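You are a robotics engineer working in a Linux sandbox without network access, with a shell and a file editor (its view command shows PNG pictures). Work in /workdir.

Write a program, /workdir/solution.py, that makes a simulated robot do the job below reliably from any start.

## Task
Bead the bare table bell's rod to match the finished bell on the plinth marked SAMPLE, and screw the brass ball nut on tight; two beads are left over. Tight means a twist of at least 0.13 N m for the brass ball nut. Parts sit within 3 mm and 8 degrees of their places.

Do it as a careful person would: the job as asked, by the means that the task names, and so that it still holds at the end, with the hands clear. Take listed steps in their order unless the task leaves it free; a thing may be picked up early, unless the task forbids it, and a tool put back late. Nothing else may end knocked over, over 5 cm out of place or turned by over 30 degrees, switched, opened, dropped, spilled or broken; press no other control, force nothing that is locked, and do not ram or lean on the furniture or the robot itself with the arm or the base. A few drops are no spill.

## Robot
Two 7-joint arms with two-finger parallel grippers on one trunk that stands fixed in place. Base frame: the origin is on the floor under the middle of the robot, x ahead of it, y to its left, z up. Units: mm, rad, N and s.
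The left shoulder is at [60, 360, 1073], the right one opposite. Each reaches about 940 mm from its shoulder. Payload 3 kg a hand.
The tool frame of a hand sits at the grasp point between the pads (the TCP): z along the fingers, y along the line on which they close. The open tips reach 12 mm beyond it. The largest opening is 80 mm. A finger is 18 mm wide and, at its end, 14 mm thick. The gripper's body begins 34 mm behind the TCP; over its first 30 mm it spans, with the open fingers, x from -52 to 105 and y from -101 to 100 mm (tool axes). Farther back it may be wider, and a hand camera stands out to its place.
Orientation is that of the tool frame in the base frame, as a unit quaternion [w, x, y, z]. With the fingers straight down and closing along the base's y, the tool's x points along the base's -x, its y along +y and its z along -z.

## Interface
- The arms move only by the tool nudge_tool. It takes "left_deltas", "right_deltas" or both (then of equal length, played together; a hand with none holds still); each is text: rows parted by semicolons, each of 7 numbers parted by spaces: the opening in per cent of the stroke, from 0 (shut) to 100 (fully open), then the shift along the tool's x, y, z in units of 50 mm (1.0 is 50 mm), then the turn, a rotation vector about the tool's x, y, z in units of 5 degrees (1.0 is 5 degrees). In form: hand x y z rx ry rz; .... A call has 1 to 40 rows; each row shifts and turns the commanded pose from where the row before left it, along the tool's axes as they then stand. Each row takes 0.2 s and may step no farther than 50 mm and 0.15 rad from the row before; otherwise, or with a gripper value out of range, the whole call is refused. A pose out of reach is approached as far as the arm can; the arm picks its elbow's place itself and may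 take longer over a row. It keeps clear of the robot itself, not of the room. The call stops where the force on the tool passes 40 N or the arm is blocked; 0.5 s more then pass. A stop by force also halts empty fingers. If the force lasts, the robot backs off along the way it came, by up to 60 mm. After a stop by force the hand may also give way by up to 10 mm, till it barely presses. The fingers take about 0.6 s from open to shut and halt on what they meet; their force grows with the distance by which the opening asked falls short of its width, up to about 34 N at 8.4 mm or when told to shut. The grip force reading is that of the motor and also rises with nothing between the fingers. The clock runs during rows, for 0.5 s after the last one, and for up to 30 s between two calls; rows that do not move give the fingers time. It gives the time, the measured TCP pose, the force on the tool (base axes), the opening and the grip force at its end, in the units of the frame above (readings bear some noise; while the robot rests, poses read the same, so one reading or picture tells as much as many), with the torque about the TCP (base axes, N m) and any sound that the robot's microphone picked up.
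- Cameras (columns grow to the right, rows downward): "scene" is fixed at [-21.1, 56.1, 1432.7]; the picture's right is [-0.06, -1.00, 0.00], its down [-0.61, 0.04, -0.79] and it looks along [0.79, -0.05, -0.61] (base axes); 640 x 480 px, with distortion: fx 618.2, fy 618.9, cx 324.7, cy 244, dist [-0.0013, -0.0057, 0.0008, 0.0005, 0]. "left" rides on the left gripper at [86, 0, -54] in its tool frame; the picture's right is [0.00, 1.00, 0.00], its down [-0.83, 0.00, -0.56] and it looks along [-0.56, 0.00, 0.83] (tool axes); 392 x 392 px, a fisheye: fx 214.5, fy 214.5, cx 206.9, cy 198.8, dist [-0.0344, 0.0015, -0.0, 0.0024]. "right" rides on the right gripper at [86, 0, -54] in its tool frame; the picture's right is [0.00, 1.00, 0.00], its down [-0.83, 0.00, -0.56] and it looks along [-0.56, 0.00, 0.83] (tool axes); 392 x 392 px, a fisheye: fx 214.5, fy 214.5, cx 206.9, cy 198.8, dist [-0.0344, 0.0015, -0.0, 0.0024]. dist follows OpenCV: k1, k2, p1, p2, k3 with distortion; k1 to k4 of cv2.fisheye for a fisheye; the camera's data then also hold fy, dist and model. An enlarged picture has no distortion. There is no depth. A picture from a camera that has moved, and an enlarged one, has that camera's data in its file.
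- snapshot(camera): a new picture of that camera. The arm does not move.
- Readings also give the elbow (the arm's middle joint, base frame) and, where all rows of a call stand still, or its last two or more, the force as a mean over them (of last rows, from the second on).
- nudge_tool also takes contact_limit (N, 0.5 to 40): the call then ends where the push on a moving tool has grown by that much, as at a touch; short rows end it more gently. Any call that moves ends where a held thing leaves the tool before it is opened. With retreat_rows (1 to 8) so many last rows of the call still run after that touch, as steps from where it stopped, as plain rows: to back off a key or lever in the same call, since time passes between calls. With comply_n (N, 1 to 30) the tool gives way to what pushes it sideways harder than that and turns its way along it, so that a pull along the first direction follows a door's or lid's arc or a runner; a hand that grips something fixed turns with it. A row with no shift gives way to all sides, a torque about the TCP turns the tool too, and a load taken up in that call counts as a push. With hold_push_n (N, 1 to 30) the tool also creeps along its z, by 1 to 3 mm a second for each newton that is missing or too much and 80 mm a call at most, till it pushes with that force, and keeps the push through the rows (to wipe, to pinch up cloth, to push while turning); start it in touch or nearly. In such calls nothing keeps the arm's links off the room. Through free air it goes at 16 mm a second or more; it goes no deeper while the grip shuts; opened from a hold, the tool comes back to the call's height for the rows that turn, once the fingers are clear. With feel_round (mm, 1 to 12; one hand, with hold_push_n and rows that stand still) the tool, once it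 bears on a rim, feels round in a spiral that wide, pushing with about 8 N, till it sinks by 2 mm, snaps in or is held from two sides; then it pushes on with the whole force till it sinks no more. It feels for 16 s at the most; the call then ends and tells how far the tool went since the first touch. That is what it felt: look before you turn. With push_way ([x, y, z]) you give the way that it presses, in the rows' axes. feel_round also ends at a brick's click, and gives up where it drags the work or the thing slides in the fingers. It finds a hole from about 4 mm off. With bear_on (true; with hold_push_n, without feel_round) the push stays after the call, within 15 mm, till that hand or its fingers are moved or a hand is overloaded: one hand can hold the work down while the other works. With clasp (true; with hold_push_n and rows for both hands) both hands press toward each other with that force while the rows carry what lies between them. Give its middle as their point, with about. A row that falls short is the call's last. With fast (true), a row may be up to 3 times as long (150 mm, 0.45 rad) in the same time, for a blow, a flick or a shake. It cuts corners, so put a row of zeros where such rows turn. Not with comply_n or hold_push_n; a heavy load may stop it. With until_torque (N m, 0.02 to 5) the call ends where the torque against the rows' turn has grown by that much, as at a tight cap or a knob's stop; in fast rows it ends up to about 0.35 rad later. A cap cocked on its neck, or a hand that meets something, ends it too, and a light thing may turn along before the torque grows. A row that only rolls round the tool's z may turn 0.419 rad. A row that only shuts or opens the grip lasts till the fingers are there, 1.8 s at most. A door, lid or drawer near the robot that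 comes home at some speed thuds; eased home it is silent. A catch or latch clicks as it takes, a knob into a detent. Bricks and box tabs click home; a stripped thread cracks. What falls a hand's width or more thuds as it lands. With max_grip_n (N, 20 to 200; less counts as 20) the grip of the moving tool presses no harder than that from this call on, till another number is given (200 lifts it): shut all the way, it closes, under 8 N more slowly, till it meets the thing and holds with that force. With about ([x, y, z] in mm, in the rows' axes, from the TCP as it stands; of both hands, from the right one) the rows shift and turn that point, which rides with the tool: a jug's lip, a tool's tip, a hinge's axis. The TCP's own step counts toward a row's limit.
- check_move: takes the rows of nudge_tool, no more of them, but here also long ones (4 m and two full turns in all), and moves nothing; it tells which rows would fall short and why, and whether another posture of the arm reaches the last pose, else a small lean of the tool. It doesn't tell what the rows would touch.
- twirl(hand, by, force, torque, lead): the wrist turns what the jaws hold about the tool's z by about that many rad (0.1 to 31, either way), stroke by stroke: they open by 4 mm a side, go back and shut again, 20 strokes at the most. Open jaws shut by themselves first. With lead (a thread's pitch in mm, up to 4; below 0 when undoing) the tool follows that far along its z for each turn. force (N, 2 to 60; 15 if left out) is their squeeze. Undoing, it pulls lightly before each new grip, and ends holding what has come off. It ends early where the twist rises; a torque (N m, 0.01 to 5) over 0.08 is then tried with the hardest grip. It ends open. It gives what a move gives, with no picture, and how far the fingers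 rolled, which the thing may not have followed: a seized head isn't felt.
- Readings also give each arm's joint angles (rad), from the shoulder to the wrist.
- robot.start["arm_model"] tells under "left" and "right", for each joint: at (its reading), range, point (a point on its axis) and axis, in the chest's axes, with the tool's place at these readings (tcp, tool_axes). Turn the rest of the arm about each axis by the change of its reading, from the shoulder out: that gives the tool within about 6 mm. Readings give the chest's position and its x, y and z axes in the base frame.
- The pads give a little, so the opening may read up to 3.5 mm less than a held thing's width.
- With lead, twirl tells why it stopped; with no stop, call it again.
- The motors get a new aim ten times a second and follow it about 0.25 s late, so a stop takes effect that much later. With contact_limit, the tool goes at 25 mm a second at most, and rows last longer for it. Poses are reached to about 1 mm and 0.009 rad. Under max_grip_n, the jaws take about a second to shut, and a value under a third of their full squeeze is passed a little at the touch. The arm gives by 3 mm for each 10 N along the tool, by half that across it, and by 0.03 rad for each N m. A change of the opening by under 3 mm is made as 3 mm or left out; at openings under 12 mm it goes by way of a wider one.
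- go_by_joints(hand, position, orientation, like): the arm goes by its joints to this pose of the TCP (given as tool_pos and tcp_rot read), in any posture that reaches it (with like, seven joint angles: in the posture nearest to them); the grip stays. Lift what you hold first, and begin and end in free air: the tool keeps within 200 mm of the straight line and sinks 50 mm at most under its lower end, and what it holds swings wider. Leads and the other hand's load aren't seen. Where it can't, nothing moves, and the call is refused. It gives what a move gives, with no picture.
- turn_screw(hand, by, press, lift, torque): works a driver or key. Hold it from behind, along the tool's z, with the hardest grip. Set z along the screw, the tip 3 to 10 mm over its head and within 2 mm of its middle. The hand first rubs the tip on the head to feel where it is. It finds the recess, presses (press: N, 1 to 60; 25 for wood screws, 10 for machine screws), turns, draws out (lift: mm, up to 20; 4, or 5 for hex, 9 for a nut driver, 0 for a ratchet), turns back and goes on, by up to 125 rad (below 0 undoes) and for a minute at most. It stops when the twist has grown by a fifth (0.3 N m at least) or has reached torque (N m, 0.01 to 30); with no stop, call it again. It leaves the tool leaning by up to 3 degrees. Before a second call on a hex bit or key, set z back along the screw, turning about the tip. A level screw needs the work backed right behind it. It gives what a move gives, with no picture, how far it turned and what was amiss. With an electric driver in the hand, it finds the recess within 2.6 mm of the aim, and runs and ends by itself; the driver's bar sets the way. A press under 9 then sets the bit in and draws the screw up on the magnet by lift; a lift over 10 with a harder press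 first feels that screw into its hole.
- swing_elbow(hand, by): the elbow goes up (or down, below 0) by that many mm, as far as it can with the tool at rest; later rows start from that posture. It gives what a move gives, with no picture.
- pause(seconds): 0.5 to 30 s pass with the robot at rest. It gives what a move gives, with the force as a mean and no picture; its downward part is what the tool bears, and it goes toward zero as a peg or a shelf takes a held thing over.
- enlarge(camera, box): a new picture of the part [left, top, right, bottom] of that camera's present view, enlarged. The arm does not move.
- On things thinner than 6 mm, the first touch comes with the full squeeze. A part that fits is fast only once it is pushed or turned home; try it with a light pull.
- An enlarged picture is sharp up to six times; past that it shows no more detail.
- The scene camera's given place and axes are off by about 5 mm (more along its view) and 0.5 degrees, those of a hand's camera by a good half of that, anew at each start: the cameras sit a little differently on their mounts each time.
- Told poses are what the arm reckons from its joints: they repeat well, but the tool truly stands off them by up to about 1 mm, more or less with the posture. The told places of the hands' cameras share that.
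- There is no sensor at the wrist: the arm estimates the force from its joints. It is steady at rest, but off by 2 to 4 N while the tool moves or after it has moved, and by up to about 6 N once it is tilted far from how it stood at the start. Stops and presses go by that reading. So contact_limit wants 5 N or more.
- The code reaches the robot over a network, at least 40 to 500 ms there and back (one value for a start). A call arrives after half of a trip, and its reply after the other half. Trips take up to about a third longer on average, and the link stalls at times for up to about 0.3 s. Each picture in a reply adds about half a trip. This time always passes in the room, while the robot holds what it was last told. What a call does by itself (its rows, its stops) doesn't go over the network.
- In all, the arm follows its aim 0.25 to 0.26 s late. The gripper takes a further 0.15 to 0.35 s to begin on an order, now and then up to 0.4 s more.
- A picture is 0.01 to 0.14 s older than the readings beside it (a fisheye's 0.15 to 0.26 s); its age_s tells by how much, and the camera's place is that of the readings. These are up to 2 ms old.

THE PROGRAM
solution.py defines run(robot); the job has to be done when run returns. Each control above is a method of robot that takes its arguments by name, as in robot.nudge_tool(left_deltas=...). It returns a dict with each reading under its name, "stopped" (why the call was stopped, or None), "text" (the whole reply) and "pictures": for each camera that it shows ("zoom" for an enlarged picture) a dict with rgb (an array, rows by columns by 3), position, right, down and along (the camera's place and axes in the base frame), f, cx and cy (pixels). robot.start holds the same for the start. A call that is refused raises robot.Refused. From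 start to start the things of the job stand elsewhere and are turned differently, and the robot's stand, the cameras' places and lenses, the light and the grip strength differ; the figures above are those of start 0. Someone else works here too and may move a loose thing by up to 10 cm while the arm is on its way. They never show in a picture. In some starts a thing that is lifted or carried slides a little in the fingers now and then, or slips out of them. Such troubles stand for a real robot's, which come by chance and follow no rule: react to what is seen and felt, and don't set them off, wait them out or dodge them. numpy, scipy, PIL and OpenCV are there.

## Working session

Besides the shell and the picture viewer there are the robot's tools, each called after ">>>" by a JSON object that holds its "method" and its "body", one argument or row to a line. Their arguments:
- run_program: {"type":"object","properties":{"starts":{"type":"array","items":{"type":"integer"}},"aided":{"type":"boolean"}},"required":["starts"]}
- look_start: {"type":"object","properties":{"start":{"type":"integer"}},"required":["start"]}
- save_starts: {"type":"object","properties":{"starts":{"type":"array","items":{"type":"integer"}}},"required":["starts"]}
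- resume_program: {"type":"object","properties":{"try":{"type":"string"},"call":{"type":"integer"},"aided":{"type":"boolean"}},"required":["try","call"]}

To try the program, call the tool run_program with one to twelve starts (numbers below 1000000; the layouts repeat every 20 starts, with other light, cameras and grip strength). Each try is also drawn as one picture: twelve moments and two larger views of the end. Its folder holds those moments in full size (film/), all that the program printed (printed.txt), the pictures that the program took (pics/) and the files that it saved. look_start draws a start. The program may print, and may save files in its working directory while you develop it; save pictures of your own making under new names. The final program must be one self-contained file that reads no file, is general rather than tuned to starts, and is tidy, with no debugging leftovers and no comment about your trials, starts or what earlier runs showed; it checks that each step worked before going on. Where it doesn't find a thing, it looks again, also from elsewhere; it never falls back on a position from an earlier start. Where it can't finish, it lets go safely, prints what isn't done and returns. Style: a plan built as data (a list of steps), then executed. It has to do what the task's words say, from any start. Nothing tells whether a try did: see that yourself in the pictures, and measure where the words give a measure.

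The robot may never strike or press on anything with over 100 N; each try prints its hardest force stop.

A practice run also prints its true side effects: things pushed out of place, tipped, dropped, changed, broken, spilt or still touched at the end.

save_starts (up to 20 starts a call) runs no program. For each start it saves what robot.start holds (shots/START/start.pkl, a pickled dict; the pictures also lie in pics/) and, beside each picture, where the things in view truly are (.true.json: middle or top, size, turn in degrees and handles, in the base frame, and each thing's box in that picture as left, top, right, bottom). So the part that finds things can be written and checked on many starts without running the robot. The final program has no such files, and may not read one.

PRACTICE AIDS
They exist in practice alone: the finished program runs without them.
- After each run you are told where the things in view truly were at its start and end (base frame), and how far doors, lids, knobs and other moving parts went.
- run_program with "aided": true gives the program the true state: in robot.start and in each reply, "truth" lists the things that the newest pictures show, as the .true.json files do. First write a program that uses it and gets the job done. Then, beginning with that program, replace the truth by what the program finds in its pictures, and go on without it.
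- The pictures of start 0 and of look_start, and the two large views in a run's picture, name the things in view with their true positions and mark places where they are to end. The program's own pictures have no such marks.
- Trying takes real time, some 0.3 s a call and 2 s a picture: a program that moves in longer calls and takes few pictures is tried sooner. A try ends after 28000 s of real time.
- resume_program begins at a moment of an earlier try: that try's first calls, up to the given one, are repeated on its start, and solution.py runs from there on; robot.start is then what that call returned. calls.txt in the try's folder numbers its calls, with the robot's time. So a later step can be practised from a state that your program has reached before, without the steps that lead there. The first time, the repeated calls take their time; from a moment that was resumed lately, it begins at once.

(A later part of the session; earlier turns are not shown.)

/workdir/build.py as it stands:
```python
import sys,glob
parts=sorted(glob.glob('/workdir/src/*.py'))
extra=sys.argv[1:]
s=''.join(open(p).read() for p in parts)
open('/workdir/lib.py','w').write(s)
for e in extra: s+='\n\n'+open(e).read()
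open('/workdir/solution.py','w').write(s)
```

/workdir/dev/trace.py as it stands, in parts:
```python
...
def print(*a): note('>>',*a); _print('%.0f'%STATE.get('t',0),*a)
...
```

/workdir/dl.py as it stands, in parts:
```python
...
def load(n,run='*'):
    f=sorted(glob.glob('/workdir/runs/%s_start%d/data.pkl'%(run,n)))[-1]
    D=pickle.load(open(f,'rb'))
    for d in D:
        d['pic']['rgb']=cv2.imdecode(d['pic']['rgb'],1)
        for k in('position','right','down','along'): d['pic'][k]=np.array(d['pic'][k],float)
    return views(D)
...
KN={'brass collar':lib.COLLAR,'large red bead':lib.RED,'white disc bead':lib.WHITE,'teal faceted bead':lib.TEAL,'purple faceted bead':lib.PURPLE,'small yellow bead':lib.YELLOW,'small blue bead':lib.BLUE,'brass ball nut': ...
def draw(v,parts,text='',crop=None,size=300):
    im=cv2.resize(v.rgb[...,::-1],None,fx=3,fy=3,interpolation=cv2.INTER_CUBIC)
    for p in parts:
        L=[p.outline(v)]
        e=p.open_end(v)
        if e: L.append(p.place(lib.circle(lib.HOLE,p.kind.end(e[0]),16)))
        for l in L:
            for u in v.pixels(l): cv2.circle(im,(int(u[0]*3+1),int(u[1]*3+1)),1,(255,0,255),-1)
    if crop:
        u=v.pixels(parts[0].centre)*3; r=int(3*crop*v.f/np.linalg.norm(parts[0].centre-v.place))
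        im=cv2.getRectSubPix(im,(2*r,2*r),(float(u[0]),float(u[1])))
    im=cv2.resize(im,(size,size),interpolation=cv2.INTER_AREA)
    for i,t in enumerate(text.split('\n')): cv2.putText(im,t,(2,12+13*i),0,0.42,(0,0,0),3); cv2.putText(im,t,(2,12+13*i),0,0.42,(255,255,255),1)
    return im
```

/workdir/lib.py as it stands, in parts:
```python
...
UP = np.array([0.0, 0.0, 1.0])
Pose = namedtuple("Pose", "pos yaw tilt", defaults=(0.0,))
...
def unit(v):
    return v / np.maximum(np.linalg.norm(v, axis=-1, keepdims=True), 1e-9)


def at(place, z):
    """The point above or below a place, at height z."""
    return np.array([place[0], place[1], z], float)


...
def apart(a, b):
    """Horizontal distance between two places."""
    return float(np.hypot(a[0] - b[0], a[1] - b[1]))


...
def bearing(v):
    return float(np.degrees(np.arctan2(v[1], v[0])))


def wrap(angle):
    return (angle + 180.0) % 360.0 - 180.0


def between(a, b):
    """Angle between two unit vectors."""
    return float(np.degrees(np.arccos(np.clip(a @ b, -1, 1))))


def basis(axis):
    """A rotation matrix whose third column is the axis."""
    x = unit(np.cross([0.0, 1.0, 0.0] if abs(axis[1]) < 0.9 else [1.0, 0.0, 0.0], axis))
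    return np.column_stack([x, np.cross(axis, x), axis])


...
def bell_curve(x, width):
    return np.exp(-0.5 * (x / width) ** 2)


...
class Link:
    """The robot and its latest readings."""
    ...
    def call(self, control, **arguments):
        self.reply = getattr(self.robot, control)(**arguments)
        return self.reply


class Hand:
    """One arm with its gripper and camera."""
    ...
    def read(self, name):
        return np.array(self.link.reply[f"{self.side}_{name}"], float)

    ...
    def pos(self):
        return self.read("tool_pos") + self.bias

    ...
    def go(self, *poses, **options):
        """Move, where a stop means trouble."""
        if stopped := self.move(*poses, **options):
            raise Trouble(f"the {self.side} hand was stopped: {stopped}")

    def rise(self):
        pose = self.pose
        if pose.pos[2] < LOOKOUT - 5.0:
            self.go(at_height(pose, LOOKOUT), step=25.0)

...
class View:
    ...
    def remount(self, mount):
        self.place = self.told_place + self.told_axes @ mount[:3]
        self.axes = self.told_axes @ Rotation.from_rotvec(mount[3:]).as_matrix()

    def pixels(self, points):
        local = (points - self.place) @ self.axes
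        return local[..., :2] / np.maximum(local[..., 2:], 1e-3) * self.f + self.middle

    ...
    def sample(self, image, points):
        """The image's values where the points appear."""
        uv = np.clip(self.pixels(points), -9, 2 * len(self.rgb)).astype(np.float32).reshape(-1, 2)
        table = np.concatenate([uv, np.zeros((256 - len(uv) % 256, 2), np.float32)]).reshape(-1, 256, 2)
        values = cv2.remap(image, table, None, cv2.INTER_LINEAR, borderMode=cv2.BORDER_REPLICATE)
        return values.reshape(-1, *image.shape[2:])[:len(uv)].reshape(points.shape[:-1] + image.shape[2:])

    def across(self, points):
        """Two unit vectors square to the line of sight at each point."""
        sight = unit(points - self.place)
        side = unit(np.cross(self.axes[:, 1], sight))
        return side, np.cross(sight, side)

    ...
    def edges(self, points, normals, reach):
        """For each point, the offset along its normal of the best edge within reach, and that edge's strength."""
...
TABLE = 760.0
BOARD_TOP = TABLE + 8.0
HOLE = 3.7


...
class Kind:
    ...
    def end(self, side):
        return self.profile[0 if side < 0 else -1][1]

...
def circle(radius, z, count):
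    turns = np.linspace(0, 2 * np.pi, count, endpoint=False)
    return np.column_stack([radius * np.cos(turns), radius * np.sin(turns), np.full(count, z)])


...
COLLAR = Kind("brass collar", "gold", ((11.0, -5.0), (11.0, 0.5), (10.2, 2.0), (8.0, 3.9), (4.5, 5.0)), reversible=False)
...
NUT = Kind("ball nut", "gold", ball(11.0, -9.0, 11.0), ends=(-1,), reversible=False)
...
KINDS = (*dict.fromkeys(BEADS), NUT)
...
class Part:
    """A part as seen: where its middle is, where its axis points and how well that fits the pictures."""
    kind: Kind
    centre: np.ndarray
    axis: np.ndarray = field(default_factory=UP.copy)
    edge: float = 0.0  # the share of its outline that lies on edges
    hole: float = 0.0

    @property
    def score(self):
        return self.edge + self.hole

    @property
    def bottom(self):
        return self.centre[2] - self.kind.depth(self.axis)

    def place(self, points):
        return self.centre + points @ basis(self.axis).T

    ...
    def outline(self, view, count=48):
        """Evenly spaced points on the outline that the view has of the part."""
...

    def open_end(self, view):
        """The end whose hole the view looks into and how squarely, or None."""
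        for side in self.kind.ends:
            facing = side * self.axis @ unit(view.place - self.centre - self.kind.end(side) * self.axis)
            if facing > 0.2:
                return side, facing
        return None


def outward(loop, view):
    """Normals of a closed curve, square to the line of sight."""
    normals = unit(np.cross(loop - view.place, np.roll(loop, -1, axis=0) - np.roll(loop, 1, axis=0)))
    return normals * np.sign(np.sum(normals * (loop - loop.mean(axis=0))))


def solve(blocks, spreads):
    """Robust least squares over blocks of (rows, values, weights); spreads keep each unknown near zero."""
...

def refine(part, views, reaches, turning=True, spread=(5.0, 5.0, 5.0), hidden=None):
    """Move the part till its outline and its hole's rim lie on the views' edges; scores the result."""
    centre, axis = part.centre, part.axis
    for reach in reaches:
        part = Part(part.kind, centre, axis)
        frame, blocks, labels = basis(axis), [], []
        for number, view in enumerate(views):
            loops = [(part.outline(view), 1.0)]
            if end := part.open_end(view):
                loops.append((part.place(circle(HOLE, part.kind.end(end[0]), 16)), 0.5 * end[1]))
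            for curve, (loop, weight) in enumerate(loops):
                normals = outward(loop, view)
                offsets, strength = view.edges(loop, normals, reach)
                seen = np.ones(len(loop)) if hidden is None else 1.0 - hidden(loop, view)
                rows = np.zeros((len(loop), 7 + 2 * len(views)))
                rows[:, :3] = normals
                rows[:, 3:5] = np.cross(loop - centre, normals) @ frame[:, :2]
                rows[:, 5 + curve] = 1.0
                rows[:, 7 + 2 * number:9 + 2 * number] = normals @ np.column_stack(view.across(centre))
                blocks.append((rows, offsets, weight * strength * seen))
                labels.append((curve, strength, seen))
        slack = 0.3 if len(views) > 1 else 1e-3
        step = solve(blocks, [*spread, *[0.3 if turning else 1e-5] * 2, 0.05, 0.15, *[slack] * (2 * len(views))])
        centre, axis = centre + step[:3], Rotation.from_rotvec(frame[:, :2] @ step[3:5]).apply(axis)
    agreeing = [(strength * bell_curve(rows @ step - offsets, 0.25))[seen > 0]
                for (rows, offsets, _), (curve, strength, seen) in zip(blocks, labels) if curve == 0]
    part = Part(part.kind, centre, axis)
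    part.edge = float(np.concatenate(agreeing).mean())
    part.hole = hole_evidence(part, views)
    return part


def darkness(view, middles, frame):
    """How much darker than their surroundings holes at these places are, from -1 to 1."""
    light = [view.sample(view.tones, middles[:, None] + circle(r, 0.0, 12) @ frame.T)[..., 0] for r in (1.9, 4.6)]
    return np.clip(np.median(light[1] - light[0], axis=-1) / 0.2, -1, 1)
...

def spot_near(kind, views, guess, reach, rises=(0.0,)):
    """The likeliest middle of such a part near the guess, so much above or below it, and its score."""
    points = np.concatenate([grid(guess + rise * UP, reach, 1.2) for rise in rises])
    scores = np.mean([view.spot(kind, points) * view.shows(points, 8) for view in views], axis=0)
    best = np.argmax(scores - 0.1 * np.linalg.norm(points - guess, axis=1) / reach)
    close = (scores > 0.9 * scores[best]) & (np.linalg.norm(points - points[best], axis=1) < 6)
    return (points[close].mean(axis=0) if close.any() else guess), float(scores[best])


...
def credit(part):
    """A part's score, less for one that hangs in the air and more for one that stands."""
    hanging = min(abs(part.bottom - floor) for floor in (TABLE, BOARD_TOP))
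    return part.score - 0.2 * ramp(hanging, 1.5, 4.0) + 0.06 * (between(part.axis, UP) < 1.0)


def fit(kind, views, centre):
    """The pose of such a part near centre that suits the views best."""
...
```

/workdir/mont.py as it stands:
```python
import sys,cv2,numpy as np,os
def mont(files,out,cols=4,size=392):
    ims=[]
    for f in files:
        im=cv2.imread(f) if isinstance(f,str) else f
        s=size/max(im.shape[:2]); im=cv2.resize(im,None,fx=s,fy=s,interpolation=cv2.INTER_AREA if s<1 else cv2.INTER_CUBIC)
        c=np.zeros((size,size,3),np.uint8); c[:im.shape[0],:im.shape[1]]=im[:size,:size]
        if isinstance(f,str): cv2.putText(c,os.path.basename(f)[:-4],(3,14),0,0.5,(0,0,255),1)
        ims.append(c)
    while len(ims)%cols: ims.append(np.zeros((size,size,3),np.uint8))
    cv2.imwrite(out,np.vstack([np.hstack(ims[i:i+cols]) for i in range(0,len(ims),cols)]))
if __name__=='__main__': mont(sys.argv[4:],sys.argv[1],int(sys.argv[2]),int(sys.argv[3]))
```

>>> {"method": "resume_program", "body": {
  "try": "028_start22",
  "call": 104,
  "aided": true
}}

```text
start 22: the program ran to its end; ended at 138 s after 2 calls; force stops 0; side effects: bell sample is still touched; picture: runs/029_start22/film.png
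truly, at the start (base frame, mm): bare table bell middle [424.0, -172.0, 835.0], turned -15.0 degrees; brass collar middle [537.0, -193.0, 765.0], turned 180.0 degrees; large red bead middle [508.0, 149.0, 771.0], turned -26.0 degrees; white disc bead middle [379.0, 126.0, 765.0], turned 150.0 degrees; teal faceted bead middle [586.0, 28.0, 770.0], turned -127.0 degrees; white disc bead middle [564.0, -61.0, 773.0], turned 15.0 degrees; small yellow bead middle [429.0, 8.0, 775.0], turned -91.0 degrees; brass ball nut middle [460.0, 175.0, 770.0], turned -128.0 degrees; finished sample bell middle [500.0, -285.0, 868.0], turned -93.0 degrees; gift tag middle [680.0, -312.0, 760.0], turned 0.0 degrees; sample plinth middle [500.0, -285.0, 773.0], turned -93.0 degrees; trinket dish middle [655.0, -195.0, 772.0], turned -90.0 degrees; purple faceted bead middle [484.0, 61.0, 778.0], turned -91.0 degrees; kitchen scale tare button middle [644.0, 25.0, 779.0], slid to -0.0 (shut 0.0, open 2.0); rubber stamp middle [765.0, -175.0, 799.0], turned 0.0 degrees; green bead board middle [483.0, 7.0, 764.0], turned -91.0 degrees
truly, at the end (base frame, mm): bare table bell middle [424.0, -172.0, 835.0], turned -15.0 degrees; brass collar middle [537.0, -193.0, 765.0], turned 180.0 degrees; large red bead middle [508.0, 149.0, 771.0], turned -26.0 degrees; white disc bead middle [379.0, 126.0, 765.0], turned 150.0 degrees; teal faceted bead middle [586.0, 28.0, 770.0], turned -127.0 degrees; white disc bead middle [564.0, -61.0, 773.0], turned 15.0 degrees; small yellow bead middle [429.0, 8.0, 775.0], turned -91.0 degrees; brass ball nut middle [460.0, 175.0, 770.0], turned -128.0 degrees; sample plinth middle [500.0, -285.0, 773.0], turned -93.0 degrees; trinket dish middle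 [655.0, -195.0, 772.0], turned -90.0 degrees; finished sample bell middle [501.0, -285.0, 868.0], turned -93.0 degrees; trinket dish middle [655.0, -75.0, 772.0], turned -90.0 degrees; small blue bead middle [428.0, -46.0, 775.0], turned -91.0 degrees; gift tag middle [680.0, -312.0, 760.0], turned 0.0 degrees; green bead board middle [483.0, 7.0, 764.0], turned -91.0 degrees; rubber stamp middle [765.0, -175.0, 799.0], turned 0.0 degrees
truly, parts that move: kitchen scale tare button slides from 0 (shut) to 2 (open) mm: -0 at the start, -0 to -0 on the way, -0 at the end
right_tool_pos None
right_tcp_rot None
right_joint angles None
right_elbow None
```

```bash
cd /workdir && ls runs/029_start22/pics runs/029_start22/film; python3 -c "
import glob,mont
mont.mont(sorted(glob.glob('runs/029_start22/pics/*.png'))[-2:],'v/a.png',2,640)"
```

```text
runs/029_start22/film:
00_0s.png
01_14s.png
02_25s.png
03_41s.png
04_56s.png
05_69s.png
06_82s.png
07_93s.png
08_104s.png
09_117s.png
10_135s.png
11_138s.png

runs/029_start22/pics:
126_scene.json
126_scene.png
127_zoom.json
127_zoom.png
```

View /workdir/v/a.png

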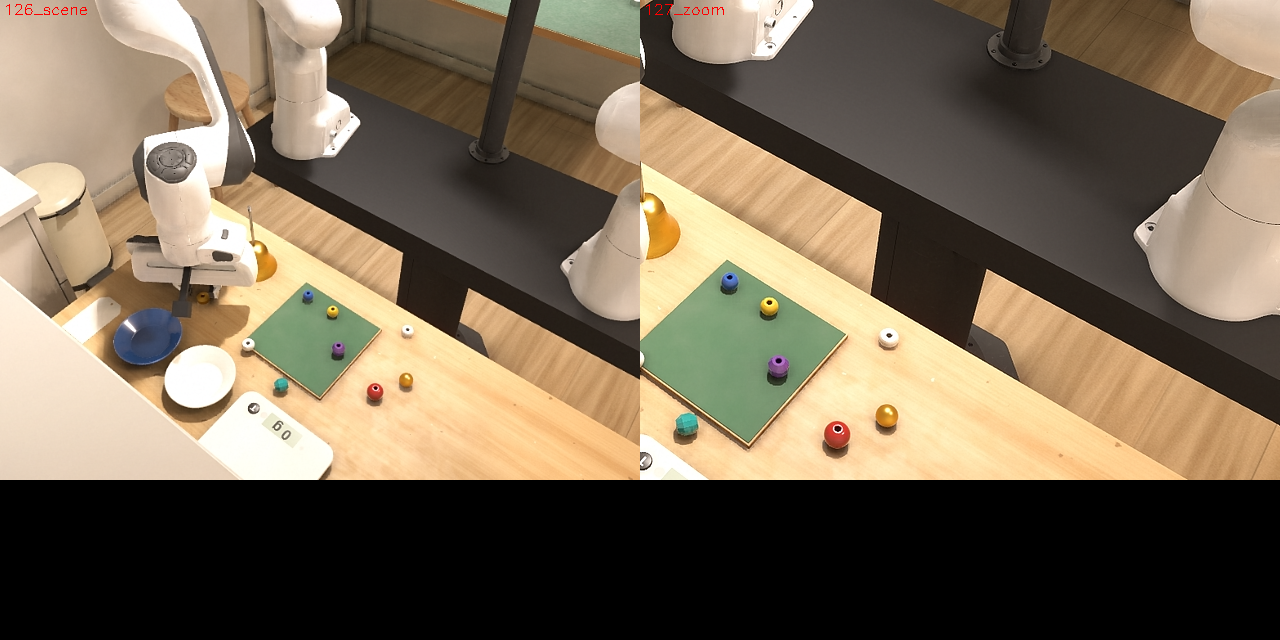

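```bash
cd /workdir && cat > dev/pose.py <<'E'
def run(robot):
    robot.start.setdefault('pictures',{}); robot.start['pictures']={'left':None,'right':None}
    link=Link(robot); R=Hand(link,'right'); R.yaw=214; R.opening=32
    np.set_printoptions(precision=2,suppress=True)
    def show(t):
        q=R.read('joint angles'); p=R.pose
        print(t,p.pos.round(),round(p.yaw),q,R.read('elbow').round(),'wrist',round(wrap(p.yaw+np.degrees(q[6]))),'arm',round(bearing(p.pos-[60,-360,0])))
    link.call('pause',seconds=.5); show('stuck')
    R.rise(); show('up')
    z=link.call('swing_elbow',hand='right',by=300); show('swung '+str(z['stopped']))
    for yaw in(150,60,-60,60,200):
        R.go(Pose(np.array([537,-193,975.]),yaw)); show('turn')
    for p in([460,175,975.],[430,8,975.],[430,8,850.],[430,8,975.],[537,-193,975.]):
        R.go(Pose(np.array(p),100)); show('go')
    z=link.call('swing_elbow',hand='right',by=300); show('swung '+str(z['stopped']))
    print(z['text'][-300:])
    z=link.call('swing_elbow',hand='right',by=300); show('swung '+str(z['stopped']))
E
python3 build.py dev/pose.py
```

```text
(no output)
```

>>> {"method": "resume_program", "body": {
  "try": "028_start22",
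  "call": 104,
  "aided": true
}}

```text
start 22: the program ran to its end; ended at 175 s after 15 calls; force stops 0; side effects: none; picture: runs/030_start22/film.png
truly, at the start (base frame, mm): bare table bell middle [424.0, -172.0, 835.0], turned -15.0 degrees; brass collar middle [537.0, -193.0, 765.0], turned 180.0 degrees; large red bead middle [508.0, 149.0, 771.0], turned -26.0 degrees; white disc bead middle [379.0, 126.0, 765.0], turned 150.0 degrees; teal faceted bead middle [586.0, 28.0, 770.0], turned -127.0 degrees; white disc bead middle [564.0, -61.0, 773.0], turned 15.0 degrees; small yellow bead middle [429.0, 8.0, 775.0], turned -91.0 degrees; brass ball nut middle [460.0, 175.0, 770.0], turned -128.0 degrees; finished sample bell middle [500.0, -285.0, 868.0], turned -93.0 degrees; gift tag middle [680.0, -312.0, 760.0], turned 0.0 degrees; sample plinth middle [500.0, -285.0, 773.0], turned -93.0 degrees; trinket dish middle [655.0, -195.0, 772.0], turned -90.0 degrees; purple faceted bead middle [484.0, 61.0, 778.0], turned -91.0 degrees; kitchen scale tare button middle [644.0, 25.0, 779.0], slid to -0.0 (shut 0.0, open 2.0); rubber stamp middle [765.0, -175.0, 799.0], turned 0.0 degrees; green bead board middle [483.0, 7.0, 764.0], turned -91.0 degrees
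truly, at the end (base frame, mm): bare table bell middle [424.0, -172.0, 835.0], turned -15.0 degrees; brass collar middle [537.0, -193.0, 765.0], turned 180.0 degrees; large red bead middle [508.0, 149.0, 771.0], turned -26.0 degrees; white disc bead middle [379.0, 126.0, 765.0], turned 150.0 degrees; teal faceted bead middle [586.0, 28.0, 770.0], turned -127.0 degrees; white disc bead middle [564.0, -61.0, 773.0], turned 15.0 degrees; small yellow bead middle [429.0, 8.0, 775.0], turned -91.0 degrees; brass ball nut middle [460.0, 175.0, 770.0], turned -128.0 degrees; finished sample bell middle [500.0, -285.0, 868.0], turned -93.0 degrees; sample plinth middle [500.0, -285.0, 773.0], turned -93.0 degrees; trinket dish middle [655.0, -195.0, 772.0], turned -90.0 degrees; trinket dish middle [655.0, -75.0, 772.0], turned -90.0 degrees; small blue bead middle [428.0, -46.0, 775.0], turned -91.0 degrees; gift tag middle [680.0, -312.0, 760.0], turned 0.0 degrees; rubber stamp middle [765.0, -175.0, 799.0], turned 0.0 degrees; green bead board middle [483.0, 7.0, 764.0], turned -91.0 degrees
truly, parts that move: kitchen scale tare button slides from 0 (shut) to 2 (open) mm: -0 at the start, -0 to -0 on the way, -0 at the end
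stuck [ 540. -192.  789.] 214 [-0.54  0.64  0.79  2.28 -0.92  0.56 -2.77] [ 292. -431. 1292.] wrist 56 arm 19
up [ 541. -193.  974.] 214 [-1.18  0.27  1.53  2.32 -0.37  0.84 -3.14] [ 170. -410. 1376.] wrist 34 arm 19
swung None [ 540. -192.  974.] 214 [-1.17  0.19  1.51  2.32 -0.25  0.82 -3.22] [ 161. -386. 1383.] wrist 30 arm 19
turn [ 537. -194.  975.] 150 [-1.04  0.01  1.38  2.33 -0.02  0.81 -2.26] [ 140. -337. 1389.] wrist 20 arm 19
turn [ 537. -193.  975.] 61 [-0.92  0.01  1.26  2.33 -0.01  0.8  -0.71] [ 140. -335. 1389.] wrist 20 arm 19
turn [ 538. -193.  976.] -60 [-0.8   0.01  1.14  2.33 -0.02  0.81  1.4 ] [ 140. -335. 1389.] wrist 20 arm 19
turn [ 538. -192.  976.] 60 [-0.73  0.01  1.07  2.33 -0.01  0.81 -0.71] [ 140. -335. 1389.] wrist 20 arm 19
turn [ 537. -193.  976.] 200 [-0.65  0.    0.98  2.34 -0.01  0.8  -3.15] [ 138. -333. 1389.] wrist 19 arm 19
go [461. 176. 976.] 99 [ 0.33  0.58  0.72  1.67 -0.42  1.06 -0.56] [ 255. -237. 1304.] wrist 67 arm 53
go [431.   8. 975.] 100 [-0.05  0.08  0.84  2.27 -0.07  0.82 -0.92] [ 143. -303. 1384.] wrist 48 arm 45
go [431.   7. 850.] 100 [ 0.06  0.4   0.69  2.31 -0.46  0.57 -0.64] [ 237. -297. 1340.] wrist 63 arm 45
go [429.   8. 974.] 100 [-0.09  0.07  0.88  2.28 -0.08  0.81 -0.9 ] [ 140. -304. 1385.] wrist 48 arm 45
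go [ 538. -192.  975.] 100 [-0.3   0.01  0.64  2.33 -0.    0.8  -1.4 ] [ 140. -333. 1389.] wrist 20 arm 19
swung None [ 538. -192.  975.] 100 [-0.3   0.01  0.64  2.33 -0.    0.8  -1.4 ] [ 140. -333. 1389.] wrist 20 arm 19
641, 2.332, -0.002, 0.803, -1.403]
right_elbow: [140.2, -333.1, 1388.9]
right hand out of reach, approached as far as the arm can: row 1
chest position: [0.0, 0.2, 1072.9]
chest axes: [[1.0, 0.0, 0.0], [0.0, 1.0, 0.0], [0.0, 0.0, 1.0]]
hardest press of base, trunk or arm so far: 43 N
stops so far: 1
swung None [ 538. -192.  975.] 100 [-0.3   0.01  0.64  2.33 -0.    0.8  -1.4 ] [ 140. -333. 1389.] wrist 20 arm 19
```

```bash
cd /workdir
cat > t_21.py <<'E'
from dl import *
from lib import *
from mont import mont
np.set_printoptions(precision=2,suppress=True,linewidth=160)
D=load(21,'028'); ims=[]
for i,d in enumerate(D[:38]):
    if d['tag']=='aim_camera':
        v=d['v']; t=min([t for t in d['truth'] if t['name'] in KN],key=lambda t:apart(t['centre'],v.tool_pos)); print(t['name'],t['centre'],v.tool_pos)
        v.remount(D[20]['mount']); p=refine(Part(KN[t['name']],np.array(t['centre'],float)),[v],(2,1.2,.8,.8),False,(5,5,.02)); print(p.centre,p.edge)
        ims.append(draw(v,[p],crop=16,size=330))
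vs=[d['v'] for d in D[30:36:2]]; g=np.array([582,65,765.])
for a in(UP,-UP):
    p=refine(Part(COLLAR,g+[2,0,0],a),vs,(2,1.5,1,.8,.8),False); print(a,p.centre,p.edge,p.hole)
    ims+=[draw(v,[p],crop=16,size=330) for v in vs]
for v in vs: p=refine(Part(COLLAR,g+[2,0,0]),[v],(2,1.2,.8,.8),False,(5,5,.02)); print(p.centre,p.edge,v.tool_pos,bearing(v.tool_rot[:,1])-90)
mont(ims,'v/a.png',3,330)
E
python3 t_21.py
```

```text
large red bead [676.0, 56.0, 771.0] [678.02  55.05 974.83]
[676.59  55.74 771.  ] 0.6005780480914799
large red bead [676.0, 56.0, 771.0] [678.18  54.94 974.58]
[676.33  55.53 771.  ] 0.488947374961097
large red bead [676.0, 56.0, 771.0] [677.85  55.21 973.9 ]
[676.59  56.17 771.  ] 0.6930848246604188
[0. 0. 1.] [584.1   65.1  767.92] 0.8272111709232948 0.28
[-0. -0. -1.] [584.08  65.09 763.47] 0.8267210086334885 0.28
[584.94  64.94 765.  ] 0.7113644405910614 [583.01  62.66 975.17] -26.301135272043453
[584.23  66.06 765.  ] 0.6702506302765835 [583.61  62.08 975.01] 84.03627836774152
[583.17  64.67 765.  ] 0.6689297945771515 [581.95  63.35 974.76] -165.8998289885613
```

View /workdir/v/a.png

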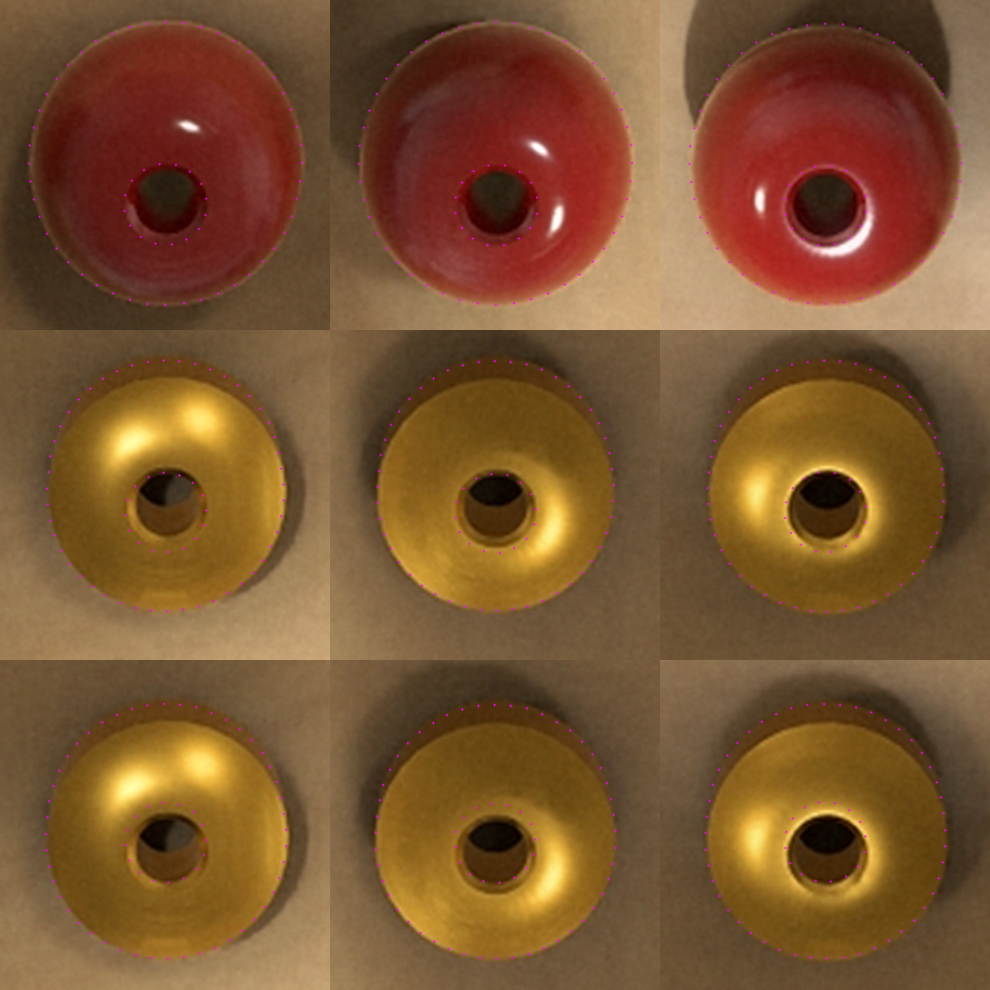

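```bash
cd /workdir && nproc && cat > mkset.py <<'E'
"""collect look_at triples with the truth"""
import pickle,glob,sys
from dl import *
from lib import *
out=[]
for f in sorted(sum((glob.glob('runs/%s_start*'%r) for r in sys.argv[1:]),[])):
    n=int(f.split('start')[1]); D=load(n,f[5:8]); done=set(); i=0
    while i<len(D):
        if D[i]['tag']!='look_at': i+=1; continue
        C=D[i:i+6:2]; i+=6
        if len(C)<3: continue
        T=[t for t in C[0]['truth'] or [] if t['name'] in KN]
        if not T: continue
        v=C[0]['v']; t=min(T,key=lambda t:np.linalg.norm(v.pixels(np.array(t['centre']))-196))
        if np.linalg.norm(v.pixels(np.array(t['centre']))-196)>80: continue
        key=(t['name'],tuple(np.round(np.array(t['centre'])/5)),C[0]['hand'])
        if key in done: continue
        done.add(key); out.append(dict(run=f[5:],t=t,hand=C[0]['hand'],views=[d['v'] for d in C]))
pickle.dump(out,open('looks.pkl','wb')); print(len(out))
E
python3 build.py dev/trace.py; python3 mkset.py 024 028
cat > t_fit.py <<'E'
import pickle,sys,os
os.environ['OMP_NUM_THREADS']='1';os.environ['OPENBLAS_NUM_THREADS']='1'
from dl import *
import lib
from lib import *
from multiprocessing import Pool
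cv2.setNumThreads(1)
np.set_printoptions(precision=2,suppress=True,linewidth=160)
S=pickle.load(open('looks.pkl','rb'))
def one(i):
    s=S[i]; k=KN[s['t']['name']]; g=np.array(s['t']['centre'],float)-(UP if k is NUT else 0); vs=s['views']; res={}
    for kind in [x for x in KINDS if x.colour==k.colour]:
        c,sc=spot_near(kind,vs,at(g+[2,-2,0],TABLE+kind.foot),18.0,np.arange(0,25,3.))
        if sc>.25: res[kind.name]=fit(kind,vs,c)
    p=res.get(k.name)
    if p is None: return (k.name,s['run'],None)
    other=max([credit(q) for n,q in res.items() if n!=k.name],default=0)
    tilt=s['t']['tilt']; tilt=min(tilt,180-tilt) if k.reversible else tilt
    flip=0
    if k is COLLAR and tilt<5:
        a,b=(refine(Part(k,g,ax),vs,(2,1.5,1,.8,.8),False) for ax in(UP,-UP)); flip=a.score-b.score
    return (k.name,s['run']+s['hand'][0],p.centre-g,between(p.axis,UP)-tilt,tilt,p.edge,p.hole,credit(p)-other,flip)
if __name__=='__main__':
    R=Pool().map(one,range(len(S)))
    for k in KINDS:
        r=[x for x in R if x[0]==k.name and x[2] is not None]
        if not r: continue
        e=np.array([x[2] for x in r]); print('%-12s n%d dz %.1f sd %.1f max %.1f xy max %.1f | lean err max %.0f | edge min %.2f hole min %.2f margin min %.2f'%(k.name,len(r),e[:,2].mean(),e[:,2].std(),abs(e[:,2]).max(),np.hypot(e[:,0],e[:,1]).max(),max(abs(x[3]) for x in r),min(x[5] for x in r),min(x[6] for x in r),min(x[7] for x in r)))
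    print('flip',np.array([x[8] for x in R if x[2] is not None and x[8]]))
    for x in R:
        if x[2] is None or abs(x[3])>7 or abs(x[2][2])>3 or x[7]<.1: print('  ',x[:3],np.array(x[3:]))
E
time python3 t_fit.py
```

```text
2
111
brass collar n16 dz 0.9 sd 0.9 max 1.8 xy max 2.1 | lean err max 178 | edge min 0.69 hole min 0.09 margin min 0.32
red bead     n21 dz -1.0 sd 0.7 max 2.3 xy max 2.0 | lean err max 0 | edge min 0.61 hole min 0.28 margin min 0.95
white disc   n25 dz -0.6 sd 0.7 max 2.7 xy max 1.6 | lean err max 1 | edge min 0.79 hole min 0.27 margin min 1.11
teal bead    n15 dz -0.2 sd 0.6 max 1.9 xy max 2.5 | lean err max 5 | edge min 0.61 hole min 0.04 margin min 0.65
yellow bead  n18 dz 0.2 sd 0.9 max 1.8 xy max 2.0 | lean err max 4 | edge min 0.75 hole min 0.05 margin min 0.48
ball nut     n16 dz -0.9 sd 0.8 max 2.0 xy max 2.1 | lean err max 0 | edge min 0.70 hole min 0.00 margin min 0.07
flip [-0.01 -0.   -0.11 -0.03 -0.03 -0.   -0.    0.   -0.05 -0.   -0.   -0.    0.    0.05 -0.04]
   ('ball nut', '024_start7l', array([-0.39, -0.51, -2.  ])) [0.   0.   0.82 0.   0.1  0.  ]
   ('brass collar', '028_start21r', array([ 2.13,  0.16, -1.54])) [178.15   0.     0.83   0.28   0.38   0.  ]
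   ('ball nut', '028_start23l', array([-0.1 , -0.09, -1.99])) [0.   0.   0.73 0.   0.07 0.  ]
real	0m56.265s
user	1m41.831s
sys	0m6.050s
```

```bash
cd /workdir && cat > ed.py <<'E'
def sub(path,a,b):
    s=open(path).read(); assert s.count(a)==1,(path,a,s.count(a)); open(path,'w').write(s.replace(a,b))
def cut(path,a,b,new):
    s=open(path).read(); i=s.index(a); j=s.index(b,i); open(path,'w').write(s[:i]+new+s[j:])
A,B,P,D,E,J=('src/%s.py'%n for n in('a_core','b_view','c_parts','d_scene','e_poses','f_job')); T='dev/trace.py'
E
python3 - <<'E'
from ed import *
sub(P,'HOLE = 3.7\n','BORE, MOUTH, COUNTERSINK = 3.25, 3.9, 0.8  # a hole\'s radius inside and at the face, and the depth between\n')
cut(P,'    def open_end(','def outward','''    def open_end(self, view):
        """The rim of the hole that the view looks into and how much that counts, or None."""
        for side in self.kind.ends:
            facing = side * self.axis @ unit(view.place - self.centre - self.kind.end(side) * self.axis)
            if facing > 0.2:
                radius, sunk = (BORE, COUNTERSINK) if facing > 0.75 else (MOUTH, 0.0)
                return self.place(circle(radius, self.kind.end(side) - side * sunk, 16)), min(1.0, 1.6 * facing)
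        return None


''')
cut(P,'def refine(','def spot_near','''def refine(part, views, reaches, turning=True, spread=(5.0, 5.0, 5.0), hidden=None):
    """Move the part till its outline and its hole's rim lie on the views' edges; scores the result."""
    for reach in reaches:
        frame, blocks, curves = basis(part.axis), [], []
        for number, view in enumerate(views):
            for inner, (loop, weight) in enumerate(filter(None, [(part.outline(view), 1.0), part.open_end(view)])):
                normals = outward(loop, view)
                offsets, strength = view.edges(loop, normals, reach)
                seen = np.full(len(loop), True) if hidden is None else ~hidden(loop, view)
                rows = np.zeros((len(loop), 7 + 2 * len(views)))
                rows[:, :3] = normals
                rows[:, 3:5] = np.cross(loop - part.centre, normals) @ frame[:, :2]
                rows[:, 5 + inner] = 1.0
                rows[:, 7 + 2 * number:9 + 2 * number] = normals @ np.column_stack(view.across(part.centre))
                blocks.append((rows, offsets, weight * strength * seen / (1 + inner)))
                curves.append((inner, view, loop, weight, strength, seen))
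        slack = 0.3 if len(views) > 1 else 1e-3
        step = solve(blocks, [*spread, *[0.3 if turning else 1e-5] * 2, 0.05, 0.1, *[slack] * (2 * len(views))])
        part = Part(part.kind, part.centre + step[:3], Rotation.from_rotvec(frame[:, :2] @ step[3:5]).apply(part.axis))
    for (rows, offsets, _), (inner, view, loop, weight, strength, seen) in zip(blocks, curves):
        on_edges = (strength * bell_curve(rows @ step - offsets, 0.25))[seen].sum() / max(seen.sum(), 1)
        if inner:
            part.hole += weight * (0.3 * darkness(view, loop.mean(axis=0), frame) + 0.3 * on_edges - 0.2) / len(views)
        else:
            part.edge += on_edges / len(views)
    return part


def darkness(view, middle, frame):
    """How much darker than its surroundings a hole at that place is, from -1 to 1."""
    inside, around = (view.sample(view.tones, middle + circle(r, 0.0, 12) @ frame.T)[:, 0] for r in (1.9, 4.6))
    return float(np.clip(np.median(around - inside) / 0.2, -1, 1))


''')
sub(P,"    hole: float = 0.0\n","    hole: float = 0.0  # above 0 where the views show the hole that they should, below 0 where it is missing\n")
sub('dl.py',"L.append(p.place(lib.circle(lib.HOLE,p.kind.end(e[0]),16)))","L.append(e[0])")
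E
python3 build.py dev/trace.py; time python3 t_fit.py
```

```text
brass collar n16 dz 1.2 sd 0.8 max 2.9 xy max 2.1 | lean err max 6 | edge min 0.69 hole min 0.12 margin min 0.27
red bead     n21 dz -1.0 sd 0.7 max 2.3 xy max 1.9 | lean err max 3 | edge min 0.61 hole min 0.22 margin min 0.90
white disc   n25 dz -0.6 sd 0.7 max 2.8 xy max 1.6 | lean err max 1 | edge min 0.79 hole min 0.19 margin min 1.10
teal bead    n15 dz -0.3 sd 0.6 max 1.9 xy max 2.5 | lean err max 5 | edge min 0.61 hole min 0.05 margin min 0.66
yellow bead  n18 dz 0.1 sd 0.9 max 1.8 xy max 2.0 | lean err max 7 | edge min 0.75 hole min 0.07 margin min 0.52
ball nut     n16 dz -0.9 sd 0.8 max 2.0 xy max 2.1 | lean err max 0 | edge min 0.70 hole min 0.00 margin min 0.14
flip [ 0.1   0.08 -0.03  0.08  0.08  0.08  0.12  0.06  0.05  0.1   0.08  0.08  0.08  0.13  0.03]
real	1m1.195s
user	1m51.271s
sys	0m6.174s
```

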